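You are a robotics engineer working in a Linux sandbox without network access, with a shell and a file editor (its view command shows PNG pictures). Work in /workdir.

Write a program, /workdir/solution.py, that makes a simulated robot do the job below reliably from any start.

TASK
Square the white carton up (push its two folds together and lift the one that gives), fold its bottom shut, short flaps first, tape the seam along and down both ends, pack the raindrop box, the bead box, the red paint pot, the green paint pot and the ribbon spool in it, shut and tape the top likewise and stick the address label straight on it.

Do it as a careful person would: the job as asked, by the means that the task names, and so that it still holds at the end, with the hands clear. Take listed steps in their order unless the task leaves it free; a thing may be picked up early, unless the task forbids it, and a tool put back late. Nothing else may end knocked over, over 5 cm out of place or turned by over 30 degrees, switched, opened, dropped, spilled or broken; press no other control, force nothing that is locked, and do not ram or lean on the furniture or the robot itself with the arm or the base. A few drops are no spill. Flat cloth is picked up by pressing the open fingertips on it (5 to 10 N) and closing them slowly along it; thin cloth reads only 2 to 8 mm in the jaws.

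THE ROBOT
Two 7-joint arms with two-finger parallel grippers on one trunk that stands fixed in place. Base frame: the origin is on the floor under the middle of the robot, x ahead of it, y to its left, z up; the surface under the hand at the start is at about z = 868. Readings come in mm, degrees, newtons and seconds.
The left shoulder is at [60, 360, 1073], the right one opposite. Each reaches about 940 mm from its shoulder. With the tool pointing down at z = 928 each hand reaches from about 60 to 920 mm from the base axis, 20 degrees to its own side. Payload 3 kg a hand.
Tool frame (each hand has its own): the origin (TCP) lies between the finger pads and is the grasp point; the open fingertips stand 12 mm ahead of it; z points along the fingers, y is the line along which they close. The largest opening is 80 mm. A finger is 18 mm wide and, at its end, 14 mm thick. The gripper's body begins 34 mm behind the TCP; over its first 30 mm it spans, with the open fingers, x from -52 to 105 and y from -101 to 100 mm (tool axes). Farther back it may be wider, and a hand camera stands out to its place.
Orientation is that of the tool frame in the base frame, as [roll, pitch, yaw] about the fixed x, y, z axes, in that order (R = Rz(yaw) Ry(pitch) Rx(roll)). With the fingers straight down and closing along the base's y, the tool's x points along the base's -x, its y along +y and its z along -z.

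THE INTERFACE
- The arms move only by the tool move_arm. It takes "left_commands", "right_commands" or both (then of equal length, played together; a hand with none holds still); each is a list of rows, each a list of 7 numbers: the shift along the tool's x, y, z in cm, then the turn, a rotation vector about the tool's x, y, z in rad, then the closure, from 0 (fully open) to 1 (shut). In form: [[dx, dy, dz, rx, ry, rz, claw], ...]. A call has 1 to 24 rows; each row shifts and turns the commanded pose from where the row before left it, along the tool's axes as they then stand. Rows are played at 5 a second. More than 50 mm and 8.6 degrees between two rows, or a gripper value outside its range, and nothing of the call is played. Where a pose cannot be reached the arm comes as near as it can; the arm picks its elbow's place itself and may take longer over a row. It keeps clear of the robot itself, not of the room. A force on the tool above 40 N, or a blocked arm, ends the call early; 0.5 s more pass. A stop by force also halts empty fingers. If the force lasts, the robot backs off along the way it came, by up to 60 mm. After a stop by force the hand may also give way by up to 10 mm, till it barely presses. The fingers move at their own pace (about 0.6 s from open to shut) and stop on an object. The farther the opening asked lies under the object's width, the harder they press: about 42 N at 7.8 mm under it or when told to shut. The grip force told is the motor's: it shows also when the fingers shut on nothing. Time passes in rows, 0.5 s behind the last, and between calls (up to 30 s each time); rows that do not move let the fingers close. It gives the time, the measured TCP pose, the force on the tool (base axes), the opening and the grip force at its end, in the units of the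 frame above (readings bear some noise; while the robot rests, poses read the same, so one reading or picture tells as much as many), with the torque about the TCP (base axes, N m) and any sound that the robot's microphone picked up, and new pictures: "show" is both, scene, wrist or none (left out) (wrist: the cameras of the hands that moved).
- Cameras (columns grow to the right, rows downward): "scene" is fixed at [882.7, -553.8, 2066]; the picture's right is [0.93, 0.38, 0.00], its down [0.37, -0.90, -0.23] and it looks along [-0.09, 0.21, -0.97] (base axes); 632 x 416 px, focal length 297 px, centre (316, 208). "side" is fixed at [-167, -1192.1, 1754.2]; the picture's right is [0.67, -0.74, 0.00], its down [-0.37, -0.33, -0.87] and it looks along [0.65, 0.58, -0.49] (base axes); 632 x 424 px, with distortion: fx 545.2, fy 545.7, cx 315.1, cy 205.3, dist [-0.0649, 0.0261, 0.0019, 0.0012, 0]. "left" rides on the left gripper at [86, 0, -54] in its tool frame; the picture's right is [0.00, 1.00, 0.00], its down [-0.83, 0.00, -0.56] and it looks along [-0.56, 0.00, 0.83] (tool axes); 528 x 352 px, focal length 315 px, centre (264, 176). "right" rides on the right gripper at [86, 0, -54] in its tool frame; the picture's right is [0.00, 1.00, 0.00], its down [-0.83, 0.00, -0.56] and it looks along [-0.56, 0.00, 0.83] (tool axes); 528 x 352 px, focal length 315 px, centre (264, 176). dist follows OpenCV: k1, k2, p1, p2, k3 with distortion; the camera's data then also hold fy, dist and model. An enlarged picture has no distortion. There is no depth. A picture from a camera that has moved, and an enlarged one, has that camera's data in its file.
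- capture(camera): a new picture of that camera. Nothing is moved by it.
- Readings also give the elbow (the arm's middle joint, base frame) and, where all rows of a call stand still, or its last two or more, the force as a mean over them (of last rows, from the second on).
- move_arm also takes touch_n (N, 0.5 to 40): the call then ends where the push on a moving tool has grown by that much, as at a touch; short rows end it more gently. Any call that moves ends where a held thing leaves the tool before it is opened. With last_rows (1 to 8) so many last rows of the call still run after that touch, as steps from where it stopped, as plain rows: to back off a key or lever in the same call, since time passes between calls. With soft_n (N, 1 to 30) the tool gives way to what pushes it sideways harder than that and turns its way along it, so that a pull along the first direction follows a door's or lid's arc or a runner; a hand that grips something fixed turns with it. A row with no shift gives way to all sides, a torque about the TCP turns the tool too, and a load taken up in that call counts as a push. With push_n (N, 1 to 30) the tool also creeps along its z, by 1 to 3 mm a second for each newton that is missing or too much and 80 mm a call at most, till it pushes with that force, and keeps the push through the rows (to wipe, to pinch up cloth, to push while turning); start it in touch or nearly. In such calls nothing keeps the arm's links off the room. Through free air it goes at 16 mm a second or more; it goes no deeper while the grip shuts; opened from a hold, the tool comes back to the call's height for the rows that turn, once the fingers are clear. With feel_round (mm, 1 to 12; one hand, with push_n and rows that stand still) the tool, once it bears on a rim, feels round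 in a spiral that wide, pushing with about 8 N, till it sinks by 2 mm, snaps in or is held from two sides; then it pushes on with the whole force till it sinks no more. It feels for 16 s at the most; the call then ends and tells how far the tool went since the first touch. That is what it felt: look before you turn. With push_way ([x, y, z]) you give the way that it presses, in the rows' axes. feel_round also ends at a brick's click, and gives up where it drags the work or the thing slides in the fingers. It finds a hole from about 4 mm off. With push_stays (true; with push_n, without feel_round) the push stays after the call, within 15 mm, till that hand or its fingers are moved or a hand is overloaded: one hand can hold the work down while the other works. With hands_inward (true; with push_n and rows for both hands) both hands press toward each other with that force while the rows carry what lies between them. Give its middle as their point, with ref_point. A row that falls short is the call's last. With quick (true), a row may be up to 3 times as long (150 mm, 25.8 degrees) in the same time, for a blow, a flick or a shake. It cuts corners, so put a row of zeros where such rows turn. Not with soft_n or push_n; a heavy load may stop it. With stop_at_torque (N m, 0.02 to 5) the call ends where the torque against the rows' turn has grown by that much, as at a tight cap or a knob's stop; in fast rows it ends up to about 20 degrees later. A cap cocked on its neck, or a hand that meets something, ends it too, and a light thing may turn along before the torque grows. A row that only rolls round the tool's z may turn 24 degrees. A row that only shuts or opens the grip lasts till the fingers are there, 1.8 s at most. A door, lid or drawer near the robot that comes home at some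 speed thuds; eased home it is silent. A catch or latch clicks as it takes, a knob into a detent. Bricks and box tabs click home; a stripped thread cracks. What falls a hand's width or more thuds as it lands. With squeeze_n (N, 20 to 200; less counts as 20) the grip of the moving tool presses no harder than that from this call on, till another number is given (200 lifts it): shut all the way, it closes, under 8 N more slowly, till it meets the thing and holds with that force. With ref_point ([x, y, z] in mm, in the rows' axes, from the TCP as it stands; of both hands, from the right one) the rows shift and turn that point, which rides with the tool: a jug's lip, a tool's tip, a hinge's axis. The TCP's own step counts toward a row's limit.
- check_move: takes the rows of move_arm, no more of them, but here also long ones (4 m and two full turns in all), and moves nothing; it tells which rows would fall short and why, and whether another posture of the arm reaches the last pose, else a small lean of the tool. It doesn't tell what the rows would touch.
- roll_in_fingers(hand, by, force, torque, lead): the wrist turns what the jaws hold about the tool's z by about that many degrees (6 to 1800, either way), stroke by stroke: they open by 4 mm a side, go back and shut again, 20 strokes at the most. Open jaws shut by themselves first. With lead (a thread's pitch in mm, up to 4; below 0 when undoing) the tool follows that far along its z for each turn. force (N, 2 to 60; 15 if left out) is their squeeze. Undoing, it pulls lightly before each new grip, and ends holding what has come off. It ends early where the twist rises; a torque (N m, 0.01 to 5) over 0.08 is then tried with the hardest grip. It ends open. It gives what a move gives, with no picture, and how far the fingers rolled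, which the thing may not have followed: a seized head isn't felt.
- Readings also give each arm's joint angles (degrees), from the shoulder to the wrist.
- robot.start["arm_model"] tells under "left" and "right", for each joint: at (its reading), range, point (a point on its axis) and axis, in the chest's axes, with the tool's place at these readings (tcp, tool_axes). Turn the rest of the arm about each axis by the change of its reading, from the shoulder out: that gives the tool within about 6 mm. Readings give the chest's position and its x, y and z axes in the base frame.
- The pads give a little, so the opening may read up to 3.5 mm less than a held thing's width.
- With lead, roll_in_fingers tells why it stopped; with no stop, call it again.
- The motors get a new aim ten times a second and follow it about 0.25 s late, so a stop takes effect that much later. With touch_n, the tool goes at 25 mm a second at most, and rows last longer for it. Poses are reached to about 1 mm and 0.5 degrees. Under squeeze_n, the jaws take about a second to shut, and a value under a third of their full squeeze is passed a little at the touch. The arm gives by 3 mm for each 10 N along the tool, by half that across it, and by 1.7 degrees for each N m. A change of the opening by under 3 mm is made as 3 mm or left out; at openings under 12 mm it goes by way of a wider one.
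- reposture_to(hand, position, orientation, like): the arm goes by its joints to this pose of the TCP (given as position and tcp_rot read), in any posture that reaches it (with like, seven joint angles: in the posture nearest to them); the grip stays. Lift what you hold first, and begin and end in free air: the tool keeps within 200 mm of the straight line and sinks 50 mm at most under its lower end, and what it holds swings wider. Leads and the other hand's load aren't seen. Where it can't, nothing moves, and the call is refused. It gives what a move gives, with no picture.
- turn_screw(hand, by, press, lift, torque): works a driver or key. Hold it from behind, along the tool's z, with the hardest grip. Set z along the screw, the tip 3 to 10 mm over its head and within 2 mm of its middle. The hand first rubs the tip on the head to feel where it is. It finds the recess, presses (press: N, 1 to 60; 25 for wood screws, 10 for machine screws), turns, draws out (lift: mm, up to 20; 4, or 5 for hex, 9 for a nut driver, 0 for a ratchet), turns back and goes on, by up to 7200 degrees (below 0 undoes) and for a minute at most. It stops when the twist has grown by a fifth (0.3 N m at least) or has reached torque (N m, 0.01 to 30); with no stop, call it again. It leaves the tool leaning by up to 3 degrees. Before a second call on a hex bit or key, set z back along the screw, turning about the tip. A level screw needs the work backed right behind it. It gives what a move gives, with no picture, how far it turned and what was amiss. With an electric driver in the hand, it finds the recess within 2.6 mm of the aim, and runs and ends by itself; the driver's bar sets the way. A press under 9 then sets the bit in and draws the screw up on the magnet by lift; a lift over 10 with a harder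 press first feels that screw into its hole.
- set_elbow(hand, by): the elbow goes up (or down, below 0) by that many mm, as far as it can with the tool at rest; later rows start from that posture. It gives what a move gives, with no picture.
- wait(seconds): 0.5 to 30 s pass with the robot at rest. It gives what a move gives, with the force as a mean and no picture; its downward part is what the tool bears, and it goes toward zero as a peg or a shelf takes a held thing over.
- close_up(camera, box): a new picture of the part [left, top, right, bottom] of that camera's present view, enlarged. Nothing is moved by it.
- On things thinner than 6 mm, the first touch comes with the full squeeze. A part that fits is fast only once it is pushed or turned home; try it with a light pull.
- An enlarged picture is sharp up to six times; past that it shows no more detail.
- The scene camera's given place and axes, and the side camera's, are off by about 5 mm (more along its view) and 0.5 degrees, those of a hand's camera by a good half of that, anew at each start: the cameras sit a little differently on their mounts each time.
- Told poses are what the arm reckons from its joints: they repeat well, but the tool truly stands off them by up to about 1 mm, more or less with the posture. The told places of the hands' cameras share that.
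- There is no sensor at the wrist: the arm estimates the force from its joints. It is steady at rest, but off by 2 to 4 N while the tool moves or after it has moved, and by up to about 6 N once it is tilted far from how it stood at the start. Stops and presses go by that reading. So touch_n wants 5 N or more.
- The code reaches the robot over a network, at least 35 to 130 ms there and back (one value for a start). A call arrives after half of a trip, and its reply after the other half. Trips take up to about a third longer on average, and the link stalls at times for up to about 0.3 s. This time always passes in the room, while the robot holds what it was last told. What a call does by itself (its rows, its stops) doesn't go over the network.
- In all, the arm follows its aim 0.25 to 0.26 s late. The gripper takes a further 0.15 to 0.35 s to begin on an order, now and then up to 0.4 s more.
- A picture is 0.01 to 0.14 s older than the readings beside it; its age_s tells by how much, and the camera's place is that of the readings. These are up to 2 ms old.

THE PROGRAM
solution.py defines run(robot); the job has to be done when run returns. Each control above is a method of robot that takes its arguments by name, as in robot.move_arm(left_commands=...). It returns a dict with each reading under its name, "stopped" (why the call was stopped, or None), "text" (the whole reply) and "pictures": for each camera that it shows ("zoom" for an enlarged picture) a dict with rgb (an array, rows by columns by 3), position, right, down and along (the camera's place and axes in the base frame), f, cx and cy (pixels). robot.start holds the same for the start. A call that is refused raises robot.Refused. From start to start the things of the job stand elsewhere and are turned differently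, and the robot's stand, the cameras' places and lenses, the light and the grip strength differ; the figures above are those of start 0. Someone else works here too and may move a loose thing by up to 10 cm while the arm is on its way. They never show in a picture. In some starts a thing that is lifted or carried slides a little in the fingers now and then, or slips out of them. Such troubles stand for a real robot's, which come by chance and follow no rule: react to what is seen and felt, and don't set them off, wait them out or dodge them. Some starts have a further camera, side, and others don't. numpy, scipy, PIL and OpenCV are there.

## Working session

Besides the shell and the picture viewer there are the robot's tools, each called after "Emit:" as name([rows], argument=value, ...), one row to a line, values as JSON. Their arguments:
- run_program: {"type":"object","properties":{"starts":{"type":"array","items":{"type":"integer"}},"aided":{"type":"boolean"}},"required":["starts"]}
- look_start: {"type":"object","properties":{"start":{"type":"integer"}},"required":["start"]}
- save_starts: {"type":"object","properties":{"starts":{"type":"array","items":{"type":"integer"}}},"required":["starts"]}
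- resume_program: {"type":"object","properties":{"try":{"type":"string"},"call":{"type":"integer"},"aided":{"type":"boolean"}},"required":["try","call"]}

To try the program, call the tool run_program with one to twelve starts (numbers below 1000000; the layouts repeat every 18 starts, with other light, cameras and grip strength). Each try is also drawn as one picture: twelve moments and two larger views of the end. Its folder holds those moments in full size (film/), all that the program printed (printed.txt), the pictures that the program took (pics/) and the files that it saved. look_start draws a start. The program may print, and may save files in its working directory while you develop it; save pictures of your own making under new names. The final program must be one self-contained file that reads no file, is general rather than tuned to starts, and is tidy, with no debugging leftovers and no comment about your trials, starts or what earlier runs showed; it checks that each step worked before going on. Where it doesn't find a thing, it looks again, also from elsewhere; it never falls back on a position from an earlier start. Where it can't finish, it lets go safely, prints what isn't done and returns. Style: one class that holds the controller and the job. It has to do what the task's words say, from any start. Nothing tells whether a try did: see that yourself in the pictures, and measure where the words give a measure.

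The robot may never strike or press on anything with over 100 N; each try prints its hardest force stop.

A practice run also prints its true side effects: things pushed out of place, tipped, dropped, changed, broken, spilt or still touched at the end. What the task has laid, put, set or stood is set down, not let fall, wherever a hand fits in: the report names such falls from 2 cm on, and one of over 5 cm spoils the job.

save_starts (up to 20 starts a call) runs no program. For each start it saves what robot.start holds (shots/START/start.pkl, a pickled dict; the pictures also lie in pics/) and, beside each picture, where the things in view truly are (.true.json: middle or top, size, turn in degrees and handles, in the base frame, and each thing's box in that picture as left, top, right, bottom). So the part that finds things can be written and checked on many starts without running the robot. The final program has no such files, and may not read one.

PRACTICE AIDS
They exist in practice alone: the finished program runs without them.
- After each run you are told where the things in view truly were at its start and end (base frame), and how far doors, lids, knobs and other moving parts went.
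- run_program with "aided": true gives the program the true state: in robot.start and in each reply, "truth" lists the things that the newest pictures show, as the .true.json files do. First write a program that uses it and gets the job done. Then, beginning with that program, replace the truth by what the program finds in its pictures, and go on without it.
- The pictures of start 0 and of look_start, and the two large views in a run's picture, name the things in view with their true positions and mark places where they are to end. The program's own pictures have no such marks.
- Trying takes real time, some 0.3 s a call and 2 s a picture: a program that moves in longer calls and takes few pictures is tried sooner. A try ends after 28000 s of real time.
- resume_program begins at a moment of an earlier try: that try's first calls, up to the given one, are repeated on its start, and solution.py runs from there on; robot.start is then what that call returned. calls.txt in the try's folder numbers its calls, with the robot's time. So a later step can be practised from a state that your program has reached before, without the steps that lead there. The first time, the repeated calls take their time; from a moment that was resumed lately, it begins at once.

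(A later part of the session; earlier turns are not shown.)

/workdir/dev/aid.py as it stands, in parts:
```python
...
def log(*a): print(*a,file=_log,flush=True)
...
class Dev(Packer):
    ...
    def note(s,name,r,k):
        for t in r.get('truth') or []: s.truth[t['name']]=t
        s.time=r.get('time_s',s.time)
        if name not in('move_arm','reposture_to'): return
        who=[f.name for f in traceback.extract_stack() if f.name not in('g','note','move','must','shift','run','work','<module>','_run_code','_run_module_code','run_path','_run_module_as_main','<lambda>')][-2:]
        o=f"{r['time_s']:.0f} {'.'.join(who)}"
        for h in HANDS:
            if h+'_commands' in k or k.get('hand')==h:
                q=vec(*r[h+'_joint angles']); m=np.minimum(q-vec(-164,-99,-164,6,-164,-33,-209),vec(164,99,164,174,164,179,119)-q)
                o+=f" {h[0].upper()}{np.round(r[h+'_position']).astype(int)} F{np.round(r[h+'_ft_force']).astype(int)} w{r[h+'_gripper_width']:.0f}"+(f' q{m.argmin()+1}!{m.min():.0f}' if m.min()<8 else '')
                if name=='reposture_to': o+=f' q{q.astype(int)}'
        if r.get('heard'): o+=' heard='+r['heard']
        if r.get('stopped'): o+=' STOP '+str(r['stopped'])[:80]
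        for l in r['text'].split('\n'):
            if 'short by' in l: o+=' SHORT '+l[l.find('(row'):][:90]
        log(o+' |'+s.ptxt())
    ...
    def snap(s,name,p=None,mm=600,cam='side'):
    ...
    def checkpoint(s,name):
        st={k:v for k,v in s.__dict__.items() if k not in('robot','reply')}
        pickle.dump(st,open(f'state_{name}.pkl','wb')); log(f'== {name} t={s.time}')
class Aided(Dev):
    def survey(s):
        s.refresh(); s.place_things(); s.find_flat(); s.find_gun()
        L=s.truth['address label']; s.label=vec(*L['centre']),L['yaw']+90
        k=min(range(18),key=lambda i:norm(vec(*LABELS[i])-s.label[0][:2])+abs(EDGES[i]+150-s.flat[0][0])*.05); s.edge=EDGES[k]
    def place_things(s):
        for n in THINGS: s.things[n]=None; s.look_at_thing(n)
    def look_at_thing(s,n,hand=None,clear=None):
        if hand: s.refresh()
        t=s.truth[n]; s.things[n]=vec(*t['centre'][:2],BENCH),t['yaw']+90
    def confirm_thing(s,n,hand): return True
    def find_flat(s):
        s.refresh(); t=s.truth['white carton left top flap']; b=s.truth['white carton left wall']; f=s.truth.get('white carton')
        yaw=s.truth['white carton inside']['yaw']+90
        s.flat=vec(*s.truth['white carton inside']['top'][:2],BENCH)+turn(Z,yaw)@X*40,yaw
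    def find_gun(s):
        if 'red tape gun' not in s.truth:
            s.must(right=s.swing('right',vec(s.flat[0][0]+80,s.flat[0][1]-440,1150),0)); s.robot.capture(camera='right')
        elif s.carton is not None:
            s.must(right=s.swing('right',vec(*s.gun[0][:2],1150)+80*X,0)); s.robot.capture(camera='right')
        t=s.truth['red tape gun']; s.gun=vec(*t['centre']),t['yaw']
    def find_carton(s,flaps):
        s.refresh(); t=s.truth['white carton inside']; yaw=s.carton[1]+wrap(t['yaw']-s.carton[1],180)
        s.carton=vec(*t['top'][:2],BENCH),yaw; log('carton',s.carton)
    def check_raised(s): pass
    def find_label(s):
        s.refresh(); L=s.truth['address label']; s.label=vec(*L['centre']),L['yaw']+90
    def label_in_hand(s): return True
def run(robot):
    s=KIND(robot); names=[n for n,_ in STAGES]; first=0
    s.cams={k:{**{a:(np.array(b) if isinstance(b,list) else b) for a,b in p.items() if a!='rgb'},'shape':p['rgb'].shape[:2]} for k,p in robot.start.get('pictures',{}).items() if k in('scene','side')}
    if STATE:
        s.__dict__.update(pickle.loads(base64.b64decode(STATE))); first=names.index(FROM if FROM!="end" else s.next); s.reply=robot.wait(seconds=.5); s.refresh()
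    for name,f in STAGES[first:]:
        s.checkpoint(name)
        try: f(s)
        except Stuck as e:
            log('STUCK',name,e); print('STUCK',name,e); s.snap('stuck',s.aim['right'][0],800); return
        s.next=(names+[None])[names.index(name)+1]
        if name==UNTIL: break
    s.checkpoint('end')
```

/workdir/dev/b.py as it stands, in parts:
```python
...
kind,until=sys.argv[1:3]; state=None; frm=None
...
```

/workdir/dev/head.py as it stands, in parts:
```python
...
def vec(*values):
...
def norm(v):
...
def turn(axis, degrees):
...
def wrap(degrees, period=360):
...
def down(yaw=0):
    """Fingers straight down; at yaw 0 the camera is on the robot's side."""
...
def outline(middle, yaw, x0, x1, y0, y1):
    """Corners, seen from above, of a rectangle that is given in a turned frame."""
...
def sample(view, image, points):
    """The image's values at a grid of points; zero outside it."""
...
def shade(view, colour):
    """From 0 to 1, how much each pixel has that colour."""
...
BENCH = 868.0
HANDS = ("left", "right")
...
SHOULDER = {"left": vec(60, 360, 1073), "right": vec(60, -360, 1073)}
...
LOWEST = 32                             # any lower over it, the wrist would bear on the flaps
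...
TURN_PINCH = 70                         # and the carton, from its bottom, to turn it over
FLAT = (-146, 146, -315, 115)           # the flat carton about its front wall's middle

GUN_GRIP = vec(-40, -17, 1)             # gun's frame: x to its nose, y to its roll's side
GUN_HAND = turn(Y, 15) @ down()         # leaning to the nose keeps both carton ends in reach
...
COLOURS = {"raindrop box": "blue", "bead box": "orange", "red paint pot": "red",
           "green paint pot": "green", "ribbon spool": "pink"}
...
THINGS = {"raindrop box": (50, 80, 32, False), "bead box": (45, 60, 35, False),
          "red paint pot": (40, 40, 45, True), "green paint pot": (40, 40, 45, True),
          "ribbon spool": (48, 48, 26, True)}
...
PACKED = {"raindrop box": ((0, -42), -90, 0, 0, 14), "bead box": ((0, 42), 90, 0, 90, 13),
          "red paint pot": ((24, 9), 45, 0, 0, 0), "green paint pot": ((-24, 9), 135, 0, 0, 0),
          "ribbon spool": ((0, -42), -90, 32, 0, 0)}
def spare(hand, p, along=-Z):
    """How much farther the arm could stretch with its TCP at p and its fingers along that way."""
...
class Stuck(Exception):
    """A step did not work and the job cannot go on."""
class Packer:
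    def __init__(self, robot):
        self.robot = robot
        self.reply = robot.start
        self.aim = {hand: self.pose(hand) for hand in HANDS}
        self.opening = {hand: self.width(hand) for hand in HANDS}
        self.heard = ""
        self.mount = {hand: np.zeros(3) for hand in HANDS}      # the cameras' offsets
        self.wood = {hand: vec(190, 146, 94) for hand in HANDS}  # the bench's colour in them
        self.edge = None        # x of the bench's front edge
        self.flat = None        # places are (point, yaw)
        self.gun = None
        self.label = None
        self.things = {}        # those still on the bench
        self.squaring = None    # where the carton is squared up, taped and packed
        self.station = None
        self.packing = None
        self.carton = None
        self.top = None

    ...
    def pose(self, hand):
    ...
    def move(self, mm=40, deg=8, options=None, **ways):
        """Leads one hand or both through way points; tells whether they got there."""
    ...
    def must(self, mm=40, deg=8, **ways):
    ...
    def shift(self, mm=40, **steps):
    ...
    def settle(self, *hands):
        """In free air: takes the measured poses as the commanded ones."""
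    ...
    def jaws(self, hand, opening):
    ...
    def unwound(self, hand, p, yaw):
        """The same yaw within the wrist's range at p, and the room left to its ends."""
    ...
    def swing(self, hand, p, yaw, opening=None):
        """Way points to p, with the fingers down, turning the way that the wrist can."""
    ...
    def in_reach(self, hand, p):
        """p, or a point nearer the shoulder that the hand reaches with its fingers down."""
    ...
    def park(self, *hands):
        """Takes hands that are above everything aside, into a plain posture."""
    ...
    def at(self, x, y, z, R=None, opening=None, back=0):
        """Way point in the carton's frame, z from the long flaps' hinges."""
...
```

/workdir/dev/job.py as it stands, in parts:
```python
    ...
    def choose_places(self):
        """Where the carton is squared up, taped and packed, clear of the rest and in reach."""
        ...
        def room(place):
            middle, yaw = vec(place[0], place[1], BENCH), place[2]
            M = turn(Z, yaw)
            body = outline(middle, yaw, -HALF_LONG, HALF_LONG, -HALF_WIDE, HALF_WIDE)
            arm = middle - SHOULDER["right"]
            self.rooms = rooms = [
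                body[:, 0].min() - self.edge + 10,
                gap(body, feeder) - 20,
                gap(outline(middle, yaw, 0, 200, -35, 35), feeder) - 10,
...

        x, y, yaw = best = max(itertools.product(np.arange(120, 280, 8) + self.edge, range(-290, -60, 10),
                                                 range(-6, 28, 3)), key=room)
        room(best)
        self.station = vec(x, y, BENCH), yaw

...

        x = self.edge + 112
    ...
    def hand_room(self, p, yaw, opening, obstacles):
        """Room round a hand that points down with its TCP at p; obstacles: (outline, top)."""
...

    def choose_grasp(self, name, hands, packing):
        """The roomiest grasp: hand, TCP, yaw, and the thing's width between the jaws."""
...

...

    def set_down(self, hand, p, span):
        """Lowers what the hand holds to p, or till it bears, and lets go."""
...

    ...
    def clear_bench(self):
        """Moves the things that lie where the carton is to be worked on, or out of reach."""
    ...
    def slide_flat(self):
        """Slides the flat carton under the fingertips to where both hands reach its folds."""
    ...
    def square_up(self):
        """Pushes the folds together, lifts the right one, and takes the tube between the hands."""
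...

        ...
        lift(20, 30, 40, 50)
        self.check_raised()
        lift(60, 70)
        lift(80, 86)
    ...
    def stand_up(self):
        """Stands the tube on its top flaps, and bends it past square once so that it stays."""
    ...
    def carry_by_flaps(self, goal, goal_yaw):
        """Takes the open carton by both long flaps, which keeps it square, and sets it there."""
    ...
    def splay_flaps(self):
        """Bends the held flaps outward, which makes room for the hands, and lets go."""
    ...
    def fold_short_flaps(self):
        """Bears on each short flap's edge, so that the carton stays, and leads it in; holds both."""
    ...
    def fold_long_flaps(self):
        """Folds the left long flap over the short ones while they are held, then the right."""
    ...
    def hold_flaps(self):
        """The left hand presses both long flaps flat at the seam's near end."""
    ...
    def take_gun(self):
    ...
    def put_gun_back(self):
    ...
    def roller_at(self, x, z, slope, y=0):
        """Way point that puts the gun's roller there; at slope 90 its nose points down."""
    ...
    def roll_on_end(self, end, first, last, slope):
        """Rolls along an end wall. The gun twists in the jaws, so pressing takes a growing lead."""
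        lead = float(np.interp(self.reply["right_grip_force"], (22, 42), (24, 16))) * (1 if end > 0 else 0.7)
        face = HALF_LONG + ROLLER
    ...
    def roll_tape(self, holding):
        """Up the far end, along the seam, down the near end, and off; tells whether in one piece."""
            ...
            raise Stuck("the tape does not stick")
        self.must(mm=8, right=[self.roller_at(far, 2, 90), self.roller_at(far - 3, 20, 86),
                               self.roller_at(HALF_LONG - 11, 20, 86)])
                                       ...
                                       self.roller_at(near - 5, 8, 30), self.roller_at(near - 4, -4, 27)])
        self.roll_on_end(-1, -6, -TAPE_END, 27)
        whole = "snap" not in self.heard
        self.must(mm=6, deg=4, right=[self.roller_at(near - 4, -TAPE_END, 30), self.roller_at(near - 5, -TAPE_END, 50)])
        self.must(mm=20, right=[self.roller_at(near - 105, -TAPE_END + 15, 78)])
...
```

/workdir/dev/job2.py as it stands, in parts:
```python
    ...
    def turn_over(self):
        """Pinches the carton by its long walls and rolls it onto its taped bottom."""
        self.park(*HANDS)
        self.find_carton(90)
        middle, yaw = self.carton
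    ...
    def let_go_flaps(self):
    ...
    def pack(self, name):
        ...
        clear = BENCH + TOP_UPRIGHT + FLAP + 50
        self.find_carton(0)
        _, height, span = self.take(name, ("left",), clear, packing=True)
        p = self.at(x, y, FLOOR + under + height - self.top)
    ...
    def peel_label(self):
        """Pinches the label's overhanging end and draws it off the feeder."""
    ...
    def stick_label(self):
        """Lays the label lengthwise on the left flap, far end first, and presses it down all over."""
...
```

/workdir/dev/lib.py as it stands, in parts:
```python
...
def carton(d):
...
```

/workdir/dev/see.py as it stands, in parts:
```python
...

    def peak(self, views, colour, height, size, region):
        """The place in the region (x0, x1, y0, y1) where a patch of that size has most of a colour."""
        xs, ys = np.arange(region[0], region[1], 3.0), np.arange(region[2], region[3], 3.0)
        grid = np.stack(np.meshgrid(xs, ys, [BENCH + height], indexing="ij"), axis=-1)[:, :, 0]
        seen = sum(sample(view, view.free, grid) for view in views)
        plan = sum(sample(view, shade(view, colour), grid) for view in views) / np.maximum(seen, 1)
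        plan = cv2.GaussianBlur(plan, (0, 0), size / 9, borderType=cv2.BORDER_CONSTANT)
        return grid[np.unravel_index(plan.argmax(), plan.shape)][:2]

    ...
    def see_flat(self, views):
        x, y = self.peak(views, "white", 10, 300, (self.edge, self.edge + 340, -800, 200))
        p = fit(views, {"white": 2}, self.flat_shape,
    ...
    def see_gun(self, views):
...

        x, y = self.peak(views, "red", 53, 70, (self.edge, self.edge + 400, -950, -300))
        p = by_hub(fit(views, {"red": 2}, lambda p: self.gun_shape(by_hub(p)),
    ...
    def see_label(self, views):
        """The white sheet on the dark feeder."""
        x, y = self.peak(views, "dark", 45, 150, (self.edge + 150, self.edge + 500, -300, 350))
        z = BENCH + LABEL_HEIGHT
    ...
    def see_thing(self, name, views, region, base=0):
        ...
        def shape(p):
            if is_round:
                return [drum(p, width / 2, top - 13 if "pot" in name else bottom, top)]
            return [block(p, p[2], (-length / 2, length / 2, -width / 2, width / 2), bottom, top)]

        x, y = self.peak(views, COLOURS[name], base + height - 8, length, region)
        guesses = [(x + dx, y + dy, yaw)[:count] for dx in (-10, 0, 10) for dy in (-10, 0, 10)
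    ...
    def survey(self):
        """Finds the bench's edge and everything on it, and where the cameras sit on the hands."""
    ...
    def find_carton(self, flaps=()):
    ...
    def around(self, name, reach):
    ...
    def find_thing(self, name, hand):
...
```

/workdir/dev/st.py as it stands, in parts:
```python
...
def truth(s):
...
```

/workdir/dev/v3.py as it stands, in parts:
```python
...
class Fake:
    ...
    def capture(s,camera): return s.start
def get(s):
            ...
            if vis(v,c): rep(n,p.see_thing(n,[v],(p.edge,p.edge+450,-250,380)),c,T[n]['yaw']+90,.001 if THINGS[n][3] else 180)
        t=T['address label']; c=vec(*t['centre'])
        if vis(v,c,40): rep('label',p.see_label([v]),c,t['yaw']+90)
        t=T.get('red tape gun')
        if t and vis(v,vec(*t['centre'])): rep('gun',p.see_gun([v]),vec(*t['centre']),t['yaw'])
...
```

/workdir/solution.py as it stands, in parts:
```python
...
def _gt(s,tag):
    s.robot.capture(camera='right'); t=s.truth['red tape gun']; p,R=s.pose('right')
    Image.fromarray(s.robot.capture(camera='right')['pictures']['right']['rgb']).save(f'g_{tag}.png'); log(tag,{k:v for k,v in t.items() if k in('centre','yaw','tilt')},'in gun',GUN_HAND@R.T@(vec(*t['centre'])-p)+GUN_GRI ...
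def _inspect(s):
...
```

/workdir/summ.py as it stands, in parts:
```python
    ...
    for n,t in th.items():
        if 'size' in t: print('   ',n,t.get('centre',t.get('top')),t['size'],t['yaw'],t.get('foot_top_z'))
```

```bash
cd /workdir/dev; python3 - <<'E'
s=open('see.py').read()
s=s.replace('''    def peak(self, views, colour, height, size, region):
        """The place in the region (x0, x1, y0, y1) where a patch of that size has most of a colour."""
''','''    def peak(self, views, colours, height, size, region):
        """The place in the region (x0, x1, y0, y1) where a patch of that size has most of the colours."""
''').replace('''        plan = sum(sample(view, shade(view, colour), grid) for view in views) / np.maximum(seen, 1)
        plan = cv2.GaussianBlur(plan, (0, 0), size / 9, borderType=cv2.BORDER_CONSTANT)
''','''        plan = 1
        for rank, colour in enumerate(colours):
            amount = sum(sample(view, shade(view, colour), grid) for view in views) / np.maximum(seen, 1)
            amount = cv2.GaussianBlur(amount, (0, 0), size / 9, borderType=cv2.BORDER_CONSTANT)
            plan = plan * (np.minimum(amount, 0.25) + 0.05 if rank else amount)
''').replace('self.peak(views, "white"','self.peak(views, ["white"]').replace('self.peak(views, "red"','self.peak(views, ["red"]').replace('self.peak(views, "dark"','self.peak(views, ["dark"]').replace('self.peak(views, COLOURS[name],','self.peak(views, [COLOURS[name], "white"],').replace('top - 13 if','top - 10 if')
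open('see.py','w').write(s)

s=open('job.py').read()
a=s.index('    def choose_grasp'); b=s.index('    def set_down')
s=s[:a]+'''    def grasp(self, name, by, packing):
        """TCP, yaw and the thing's width between the jaws, with the hand turned `by` on it."""
        width, length, height, is_round = THINGS[name]
        middle, lie = self.things[name]
        under, _, off_centre = PACKED[name][2:] if packing else (LOWEST, 0, 0)
        p = middle - turn(Z, lie + by) @ X * off_centre
        p[2] = BENCH + max(height - 9, 17, LOWEST - under)
        return p, lie + by, width if is_round or by % 180 == 0 else length

    def choose_grasp(self, name, hands, packing):
        """The roomiest grasp: the hand and its turn on the thing."""
        width, length, _, is_round = THINGS[name]
        obstacles = self.obstacles(but=name)

        def worth(option):
            hand, (p, yaw, span) = option[0], self.grasp(name, option[1], packing)
            leftmost = outline(p, yaw, -110, 52, -101, 101)[:, 1].max()
            return (min(self.hand_room(p, yaw, span + 16, obstacles), 14)
                    + min(spare(hand, p + 110 * Z) - 10, 0) / 2
                    + min(self.unwound(hand, p, yaw)[1] - 40, 0) / 3
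                    - max(leftmost - 380, 0) / 10 - (0 if span == width else 5)
                    - abs(wrap(yaw)) / 200 - norm(p - SHOULDER[hand]) / 200)

        turns = range(PACKED[name][3] if packing else 0, 360, 15 if is_round else 180 if packing or length > 70 else 90)
        return max(itertools.product(hands, turns), key=worth)

    def take(self, name, hands, clear, packing=False):
        """Picks a thing up to the height `clear`; tells the hand, the TCP's height on it and its width."""
        for _ in range(7):
            hand, by = self.choose_grasp(name, hands, packing)
            self.park(*(other for other in HANDS if other != hand))
            p, yaw, span = self.grasp(name, by, packing)
            above = self.in_reach(hand, vec(p[0], p[1], clear))
            self.move(**{hand: self.swing(hand, above, yaw, span + 16) + [(p + 80 * Z,)] * 3})
            (middle, lie), found = self.things[name], self.see_thing(name, [self.view(hand)], self.around(name, 120))
            if found:
                self.things[name] = found[0], 0 if THINGS[name][3] else lie + wrap(found[1] - lie, 180)
            if found and norm(found[0] - middle) < 15 and abs(self.things[name][1] - lie) < 15:
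                self.settle(hand)
                p, yaw, _ = self.grasp(name, by, packing)
                self.move(**{hand: [(p + 55 * Z, down(yaw))]})
                if self.move(mm=12, options={"touch_n": 12}, **{hand: [(p,)]}):
                    self.jaws(hand, span - 9)
                    self.move(mm=20, **{hand: [(p + 90 * Z,), (above,)]})
                    if abs(self.width(hand) - span) < 6:
                        return hand, p[2] - BENCH, span
                    self.move(**{hand: [(p + 90 * Z,)]})
                    self.move(mm=12, options={"touch_n": 6}, **{hand: [(p,)]})
                    self.jaws(hand, 80)
            self.move(**{hand: [(vec(*self.aim[hand][0][:2], p[2] + 90),), (above,)]})
            if not found:
                self.find_thing(name, hand)
        raise Stuck(f"could not pick up the {name}")

'''+s[b:]
s=s.replace('''            self.rooms = rooms = [''','''            rooms = [''').replace('''        x, y, yaw = best = max(itertools.product(np.arange(120, 280, 8) + self.edge, range(-290, -60, 10),
                                                 range(-6, 28, 3)), key=room)
        room(best)
''','''        x, y, yaw = max(itertools.product(np.arange(120, 280, 8) + self.edge, range(-290, -60, 10), range(-6, 28, 3)),
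                        key=room)
''')
s=s.replace('''        self.check_raised()
''','')
s=s.replace('self.find_carton(0)','self.find_carton(OPEN)')
s=s.replace('''        whole = "snap" not in self.heard
''','').replace('''        self.must(mm=8, right=[self.roller_at(far, 2, 90)''','''        self.heard = ""
        self.must(mm=8, right=[self.roller_at(far, 2, 90)''').replace('''        self.roll_on_end(-1, -6''','''        whole = "snap" not in self.heard
        self.roll_on_end(-1, -6''')
open('job.py','w').write(s)
s=open('job2.py').read()
s=s.replace('self.find_carton(90)','self.find_carton()').replace('''        self.find_carton(0)
''','')
open('job2.py','w').write(s)
s=open('head.py').read()
s=s.replace('FLAT = (-146','OPEN, SPLAYED, AJAR = (0, 0, 0, 0), (-17, -17, 0, 0), (47, 47)     # flap angles, long ones first\nFLAT = (-146',1)
open('head.py','w').write(s)

s=open('aid.py').read()
a=s.index('class Aided'); b=s.index('def run(robot)')
s=s[:a]+'''    def tr(s,kind):
        T=s.truth; M=lambda y:turn(Z,y)
        if kind in THINGS: t=T[kind]; return vec(*t['centre']),t['yaw']+90,(.01 if THINGS[kind][3] else 180)
        if kind=='gun': t=T['red tape gun']; return vec(*t['centre']),t['yaw'],360
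        if kind=='label': t=T['address label']; return vec(*t['centre']),t['yaw']+90,360
        if kind=='flat': t=T['white carton left wall']; yaw=T['white carton inside']['yaw']+90; return vec(*T['white carton inside']['top'])+M(yaw)@X*40,yaw,360
        if kind=='carton':
            W={n:s.fresh.get('white carton'+n) for n in('',' back wall',' left wall',' right wall')}; c=s.carton[0]; o=[]
            for n,t in W.items():
                if t:
                    long=n in('',' back wall'); yaw=t['yaw']+(0 if long else 90); yaw=s.carton[1]+wrap(yaw-s.carton[1],180); q=vec(*t['centre']); d=M(yaw)@(Y if long else X)
                    o.append([*(q-d*np.sign(d@(q-c))*(101.7 if long else 116.7)),yaw])
            o=np.mean(o,0); return o[:3],o[3],180
    def view(s,hand):
        v=super().view(hand); v.rgb=s.last['pictures'][hand]['rgb']; v.shot={k:x for k,x in s.last['pictures'][hand].items()}; v.truth=s.last.get('truth'); v.wood=s.wood[hand]; return v
    def rec(s,kind,views,found,args=()):
        try:
            s.fresh={t['name']:t for v in views for t in v.truth}; c,yaw,per=s.tr(kind)
            e=None if found is None else (*(found[0]-c)[:2],wrap(found[1]-yaw,per))
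        except Exception as x: c=yaw=None; e=None if found is None else 'no truth'
        log('SEE',kind,len(views),np.array(e) if isinstance(e,tuple) else e,None if found is None else (found[0][:2],round(float(found[1]),1)))
        s.nv=getattr(s,'nv',0)+1
        pickle.dump(dict(kind=kind,views=[dict(hand=v.hand,shot=v.shot,tool=v.tool,wood=v.wood) for v in views],args=args,true=(c,yaw),state={k:s.__dict__[k] for k in('edge','top','carton','mount','things')}),open(f'v{s.nv:03d}_{kind.replace(" ","")}.pkl','wb')); return found
    def see_flat(s,v): return s.rec('flat',v,super().see_flat(v))
    def see_gun(s,v): return s.rec('gun',v,super().see_gun(v))
    def see_label(s,v): return s.rec('label',v,super().see_label(v))
    def see_carton(s,v,f): return s.rec('carton',v,super().see_carton(v,f),(f,))
    def see_thing(s,n,v,*a): return s.rec(n,v,super().see_thing(n,v,*a),a)
    def label_in_hand(s): return True
'''+s[b:]
s=s.replace("        s.time=r.get('time_s',s.time)\n","        s.time=r.get('time_s',s.time); s.last=r\n").replace("not in('robot','reply')","not in('robot','reply','last','fresh')")
open('aid.py','w').write(s)
E
cat > stages.py <<'E'
def _plan(s): s.survey(); s.choose_places(); log('edge',s.edge,'station',s.station,'square',s.squaring[0],'pack',s.packing[0],'mount',s.mount)
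def _shut(s): s.splay_flaps(); s.park(*HANDS); s.find_carton(SPLAYED); s.fold_short_flaps(); s.fold_long_flaps()
def _hold(s): s.park(*HANDS); s.find_carton(AJAR); s.park('right'); s.hold_flaps(); s.take_gun(); _gt(s,'taken')
def _tape(s): log('whole',s.roll_tape(True))
def _gt(s,tag):
    s.robot.capture(camera='right'); t=s.truth.get('red tape gun'); p,R=s.pose('right')
    if t: log(tag,{k:v for k,v in t.items() if k in('yaw','tilt')},'in gun',GUN_HAND@R.T@(vec(*t['centre'])-p)+GUN_GRIP,s.reply['right_ft_torque'],s.reply['right_grip_force'])
def _pack(s):
    s.find_carton(OPEN); s.park('right')
    for n in THINGS:
        s.pack(n); s.view('left'); t=s.truth.get(n)
        if t: log(n,turn(Z,-s.carton[1])@(vec(*t['centre'])-s.carton[0]),t['yaw'],t.get('tilt'))
    s.park('left'); s.snap('packed',None,400,'scene')
def _aside(s): s.carry_by_flaps(*s.packing); s.let_go_flaps()
def _back(s): s.put_gun_back(); s.shift(left=80*Z); s.park(*HANDS); s.snap('taped',None,450)
def _label(s):
    s.find_carton(); s.park('right'); s.peel_label(); s.stick_label(); s.park('left'); s.find_carton(); s.park(*HANDS); s.snap('label',None,450); s.snap('label2',None,450,'scene')
    t=s.truth.get('address label')
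    if t: log('label',t['yaw']-s.carton[1]+90,t['tilt'],t['foot_top_z'],turn(Z,-s.carton[1])@(vec(*t['centre'])-s.at(0,0,0)))
def _turn(s): s.carry_by_flaps(*s.station)
STAGES=[('plan',_plan),('clear',lambda s:s.clear_bench()),('slide',lambda s:s.slide_flat()),('square',lambda s:s.square_up()),('stand',lambda s:s.stand_up()),
 ('turn',_turn),('shut',_shut),('hold',_hold),('tape',_tape),('back',_back),('flip',lambda s:s.turn_over()),('aside',_aside),('pack',_pack),('return',_turn),
 ('shut2',_shut),('hold2',_hold),('tape2',_tape),('back2',_back),('label',_label)]
E
cat > S <<'E'
#!/bin/bash
# summary of runs: S [run] [pattern]
r=$(ls -d /workdir/runs/${1}* | tail -1); echo $r; sed 's/ \+/ /g;s/\[ /[/g;s/np.float64//g;s/array//g' $r/log.txt | grep -E "${2:-^SEE|STOP|SHORT|STUCK|^whole|^taken|^label|^edge}" | cut -d'|' -f1 | cut -c1-170
E
chmod +x S; python3 v3.py; python3 b.py Dev label
```

```text
35 mount mean [ 0.6 -0.6 -1.2] sd [2.2 1.5 2.5]
raindrop box     21 mean [-0.3  0.1 -0. ] sd [2.5 1.8 0.7] bad []
bead box         14 mean [ 1.  -0.1  0.9] sd [2.5 1.5 1.5] bad []
red paint pot    15 mean [-1.2 -0.1 -0. ] sd [2.5 2.1 0. ] bad []
ribbon spool     16 mean [ 2.9 -0.4  0. ] sd [3.2 2.3 0. ] bad []
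edge             5 mean [2.5 0.  0. ] sd [5.4 0.  0. ] bad [[7.0, -18.0, 0.0, 0.0]]
flat             15 mean [-2.8 -1.2  0.8] sd [1.5 1.9 0.6] bad []
green paint pot  13 mean [-2.   0.5 -0. ] sd [1.8 1.5 0. ] bad []
label            6 mean [-1.  -0.1  0. ] sd [2.2 1.5 0.5] bad []
```

Emit:
run_program(starts=[8], aided=true)

```text
start 8: the program ran to its end; ended at 58 s after 48 calls; force stops 0; side effects: none; picture: runs/058_start8/film.png
truly, at the start (base frame, mm): white carton middle [560.0, -280.0, 870.0], turned -90.0 degrees; raindrop box middle [450.0, 10.0, 884.0], turned -150.0 degrees; white carton inside top [520.0, -280.0, 971.0], turned -90.0 degrees; bead box middle [606.0, -15.0, 885.0], turned -148.0 degrees; red paint pot middle [426.0, 121.0, 890.0], turned 10.0 degrees; green paint pot middle [607.0, 82.0, 890.0], turned 20.0 degrees; ribbon spool middle [508.0, 117.0, 881.0], turned 32.0 degrees; address label middle [708.0, -50.0, 943.0], turned -90.0 degrees; white carton left bottom flap middle [468.0, -265.0, 877.0], turned to 0.0 degrees (shut 90.0, open 0.0); white carton back bottom flap middle [464.0, -480.0, 881.0], turned to 0.0 degrees (shut 90.0, open 0.0); white carton front bottom flap middle [464.0, -280.0, 870.0], turned to 0.0 degrees (shut 90.0, open 0.0); white carton left wall middle [560.0, -265.0, 877.0], turned to 2.0 degrees (shut 90.0, open 0.0); white carton back wall middle [560.0, -480.0, 881.0], turned to 178.0 degrees (shut 90.0, open 0.0); white carton left top flap middle [652.0, -265.0, 877.0], turned to 0.0 degrees (shut 90.0, open 0.0); white carton back top flap middle [656.0, -480.0, 881.0], turned to 0.0 degrees (shut 90.0, open 0.0); white carton front top flap middle [656.0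, -280.0, 870.0], turned to 0.0 degrees (shut 90.0, open 0.0)
truly, at the end (base frame, mm): white carton middle [560.0, -280.0, 870.0], turned -90.0 degrees; raindrop box middle [450.0, 10.0, 884.0], turned -150.0 degrees; white carton inside top [520.0, -280.0, 971.0], turned -90.0 degrees; bead box middle [606.0, -15.0, 885.0], turned -148.0 degrees; red paint pot middle [426.0, 121.0, 890.0], turned 10.0 degrees; green paint pot middle [607.0, 82.0, 890.0], turned 20.0 degrees; ribbon spool middle [508.0, 117.0, 881.0], turned 32.0 degrees; address label middle [708.0, -50.0, 943.0], turned -90.0 degrees; label feeder middle [731.0, -50.0, 905.0], turned -90.0 degrees; white carton left wall middle [560.0, -265.0, 877.0], turned to 2.0 degrees (shut 90.0, open 0.0); white carton left top flap middle [652.0, -265.0, 877.0], turned to 0.0 degrees (shut 90.0, open 0.0); white carton front top flap middle [656.0, -280.0, 870.0], turned to 0.0 degrees (shut 90.0, open 0.0); white carton left bottom flap middle [468.0, -265.0, 877.0], turned to 0.0 degrees (shut 90.0, open 0.0); white carton front bottom flap middle [464.0, -280.0, 870.0], turned to 0.0 degrees (shut 90.0, open 0.0); third bench drawer middle [556.0, -142.0, 695.0], slid to 0.0 (shut 0.0, open 360.0); white carton back bottom flap middle [464.0, -480.0, 881.0], turned to 0.0 degrees (shut 90.0, open 0.0)
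truly, parts that move: white carton left bottom flap turns from 90 (shut) to 0 (open) degrees: 0 at the start, 0 to 0 on the way, 0 at the end; white carton back bottom flap turns from 90 (shut) to 0 (open) degrees: 0 at the start, 0 to 0 on the way, 0 at the end; white carton front bottom flap turns from 90 (shut) to 0 (open) degrees: 0 at the start, 0 to 0 on the way, 0 at the end; white carton left wall turns from 90 (shut) to 0 (open) degrees: 2 at the start, 2 to 2 on the way, 2 at the end; white carton back wall turns from 90 (shut) to 0 (open) degrees: 178 at the start, 178 to 178 on the way, 178 at the end; white carton left top flap turns from 90 (shut) to 0 (open) degrees: 0 at the start, 0 to 0 on the way, 0 at the end; white carton back top flap turns from 90 (shut) to 0 (open) degrees: 0 at the start, 0 to 0 on the way, 0 at the end; white carton front top flap turns from 90 (shut) to 0 (open) degrees: 0 at the start, 0 to 0 on the way, 0 at the end
STUCK clear could not pick up the bead box
```

```bash
cd /workdir/dev; ./S
```

```text
/workdir/runs/058_start8
SEE flat 4 [-1. -2.4 0.8] (([559. , -282.4]), 0.8)
SEE gun 4 no truth (([572. , -718.4]), 9.6)
SEE label 4 [-0.1 -1.4 -0.3] (([707.9, -51.4]), -0.3)
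SEE raindrop box 4 [-1.9 -1.5 0.1] (([448.1, 8.5]), -59.9)
SEE bead box 4 [0.4 -0.1 3.1] (([606.4, -15.1]), -54.9)
SEE red paint pot 4 [-1.8 -1.3 -0. ] (([424.2, 119.7]), 0.0)
SEE green paint pot 4 [-3.1 -0.5 -0. ] (([603.9, 81.5]), 0.0)
SEE ribbon spool 4 [6.7 2. -0. ] (([514.7, 119. ]), 0.0)
edge 372.0 station (([532., -260., 868.]), 21) square [472. -244.4 868. ] pack [484. -215. 868.] mount {'left': ([-0.6, -1.5, -0.9]), 'right': ([4.7, -1.7, -6.2])}
SEE bead box 1 [1.1 -1.3 -0.2] (([607.1, -16.3]), -58.2)
20 clear_bench.take L[608 -17 909] F[0 -1 2] w61 STOP stopped in row 5 (left hand): the force on the tool changed by as much as was as 
SEE bead box 1 [0.8 -1. -0.5] (([606.8, -16. ]), -58.5)
26 clear_bench.take L[607 -16 910] F[0 0 2] w61 STOP stopped in row 5 (left hand): the force on the tool changed by as much as was as 
SEE bead box 1 [1. -1.5 -0.6] (([607. , -16.5]), -58.6)
32 clear_bench.take L[607 -16 909] F[-1 1 2] w61 STOP stopped in row 5 (left hand): the force on the tool changed by as much as was as 
SEE bead box 1 [0.8 -1.3 -0.7] (([606.8, -16.3]), -58.7)
38 clear_bench.take L[607 -16 910] F[0 0 2] w61 STOP stopped in row 5 (left hand): the force on the tool changed by as much as was as 
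SEE bead box 1 [1. -1.4 -0.5] (([607. , -16.4]), -58.5)
44 clear_bench.take L[607 -18 910] F[-1 0 2] w61 STOP stopped in row 5 (left hand): the force on the tool changed by as much as was as 
SEE bead box 1 [1.1 -1.2 -0.6] (([607.1, -16.2]), -58.6)
50 clear_bench.take L[607 -17 909] F[1 1 2] w61 STOP stopped in row 5 (left hand): the force on the tool changed by as much as was as 
SEE bead box 1 [1.1 -1.4 -0.8] (([607.1, -16.4]), -58.8)
56 clear_bench.take L[607 -17 910] F[0 0 1] w61 STOP stopped in row 5 (left hand): the force on the tool changed by as much as was as 
STUCK clear could not pick up the bead box
```

```bash
cd /workdir/dev; ls -la; wc -l *.py
```

```text
total 236
drwxr-xr-x 2 agent agent  4096 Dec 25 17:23 .
drwxr-xr-x 8 agent agent  4096 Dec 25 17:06 ..
-rwxr-xr-x 1 agent agent   866 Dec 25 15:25 G
-rwxr-xr-x 1 agent agent   236 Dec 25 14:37 L
-rwxr-xr-x 1 agent agent   261 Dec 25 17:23 S
-rw-r--r-- 1 agent agent  6427 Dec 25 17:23 aid.py
-rw-r--r-- 1 agent agent   808 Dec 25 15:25 b.py
-rw-r--r-- 1 agent agent   770 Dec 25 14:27 e1.py
-rw-r--r-- 1 agent agent   760 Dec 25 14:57 e10.py
-rw-r--r-- 1 agent agent  1368 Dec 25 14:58 e11.py
-rw-r--r-- 1 agent agent   942 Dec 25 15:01 e12.py
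-rw-r--r-- 1 agent agent  1182 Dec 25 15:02 e13.py
-rw-r--r-- 1 agent agent  1606 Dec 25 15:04 e14.py
-rw-r--r-- 1 agent agent  1145 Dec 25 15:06 e15.py
-rw-r--r-- 1 agent agent  1700 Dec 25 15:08 e16.py
-rw-r--r-- 1 agent agent  1433 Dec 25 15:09 e17.py
-rw-r--r-- 1 agent agent  1465 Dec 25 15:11 e18.py
-rw-r--r-- 1 agent agent  1053 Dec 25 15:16 e19.py
-rw-r--r-- 1 agent agent   891 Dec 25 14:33 e2.py
-rw-r--r-- 1 agent agent   369 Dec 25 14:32 e3.py
-rw-r--r-- 1 agent agent  1709 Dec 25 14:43 e4.py
-rw-r--r-- 1 agent agent   182 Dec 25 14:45 e5.py
-rw-r--r-- 1 agent agent   464 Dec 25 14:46 e6.py
-rw-r--r-- 1 agent agent  1402 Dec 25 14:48 e7.py
-rw-r--r-- 1 agent agent   719 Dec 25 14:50 e8.py
-rw-r--r-- 1 agent agent  1262 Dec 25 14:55 e9.py
-rw-r--r-- 1 agent agent   621 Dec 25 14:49 gun.py
-rw-r--r-- 1 agent agent  1419 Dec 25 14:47 gunmeas.py
-rw-r--r-- 1 agent agent   859 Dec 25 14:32 handview.py
-rw-r--r-- 1 agent agent 15655 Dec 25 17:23 head.py
-rw-r--r-- 1 agent agent 26806 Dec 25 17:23 job.py
-rw-r--r-- 1 agent agent  4739 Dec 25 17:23 job2.py
-rw-r--r-- 1 agent agent  3157 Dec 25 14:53 kin.py
-rw-r--r-- 1 agent agent  7454 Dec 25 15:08 lib.py
-rw-r--r-- 1 agent agent   940 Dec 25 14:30 maps.py
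-rwxr-xr-x 1 agent agent   100 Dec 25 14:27 mk.sh
-rw-r--r-- 1 agent agent 12295 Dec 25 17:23 see.py
-rw-r--r-- 1 agent agent   676 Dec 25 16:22 sheet.py
-rw-r--r-- 1 agent agent   791 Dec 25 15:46 st.py
-rw-r--r-- 1 agent agent  1927 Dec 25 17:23 stages.py
-rw-r--r-- 1 agent agent  2803 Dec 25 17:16 v1.py
-rw-r--r-- 1 agent agent  1241 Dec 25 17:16 v2.py
-rw-r--r-- 1 agent agent  1970 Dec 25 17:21 v3.py
-rw-r--r-- 1 agent agent   644 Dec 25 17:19 v4.py
    97 aid.py
     9 b.py
    12 e1.py
    14 e10.py
    23 e11.py
    15 e12.py
    18 e13.py
    22 e14.py
    21 e15.py
    30 e16.py
    25 e17.py
    24 e18.py
    16 e19.py
    19 e2.py
    11 e3.py
    32 e4.py
     5 e5.py
     8 e6.py
    24 e7.py
     9 e8.py
    20 e9.py
    11 gun.py
    23 gunmeas.py
    15 handview.py
   353 head.py
   495 job.py
    94 job2.py
    56 kin.py
   146 lib.py
    17 maps.py
   215 see.py
    12 sheet.py
    13 st.py
    23 stages.py
    44 v1.py
    14 v2.py
    36 v3.py
    13 v4.py
  2034 total
```

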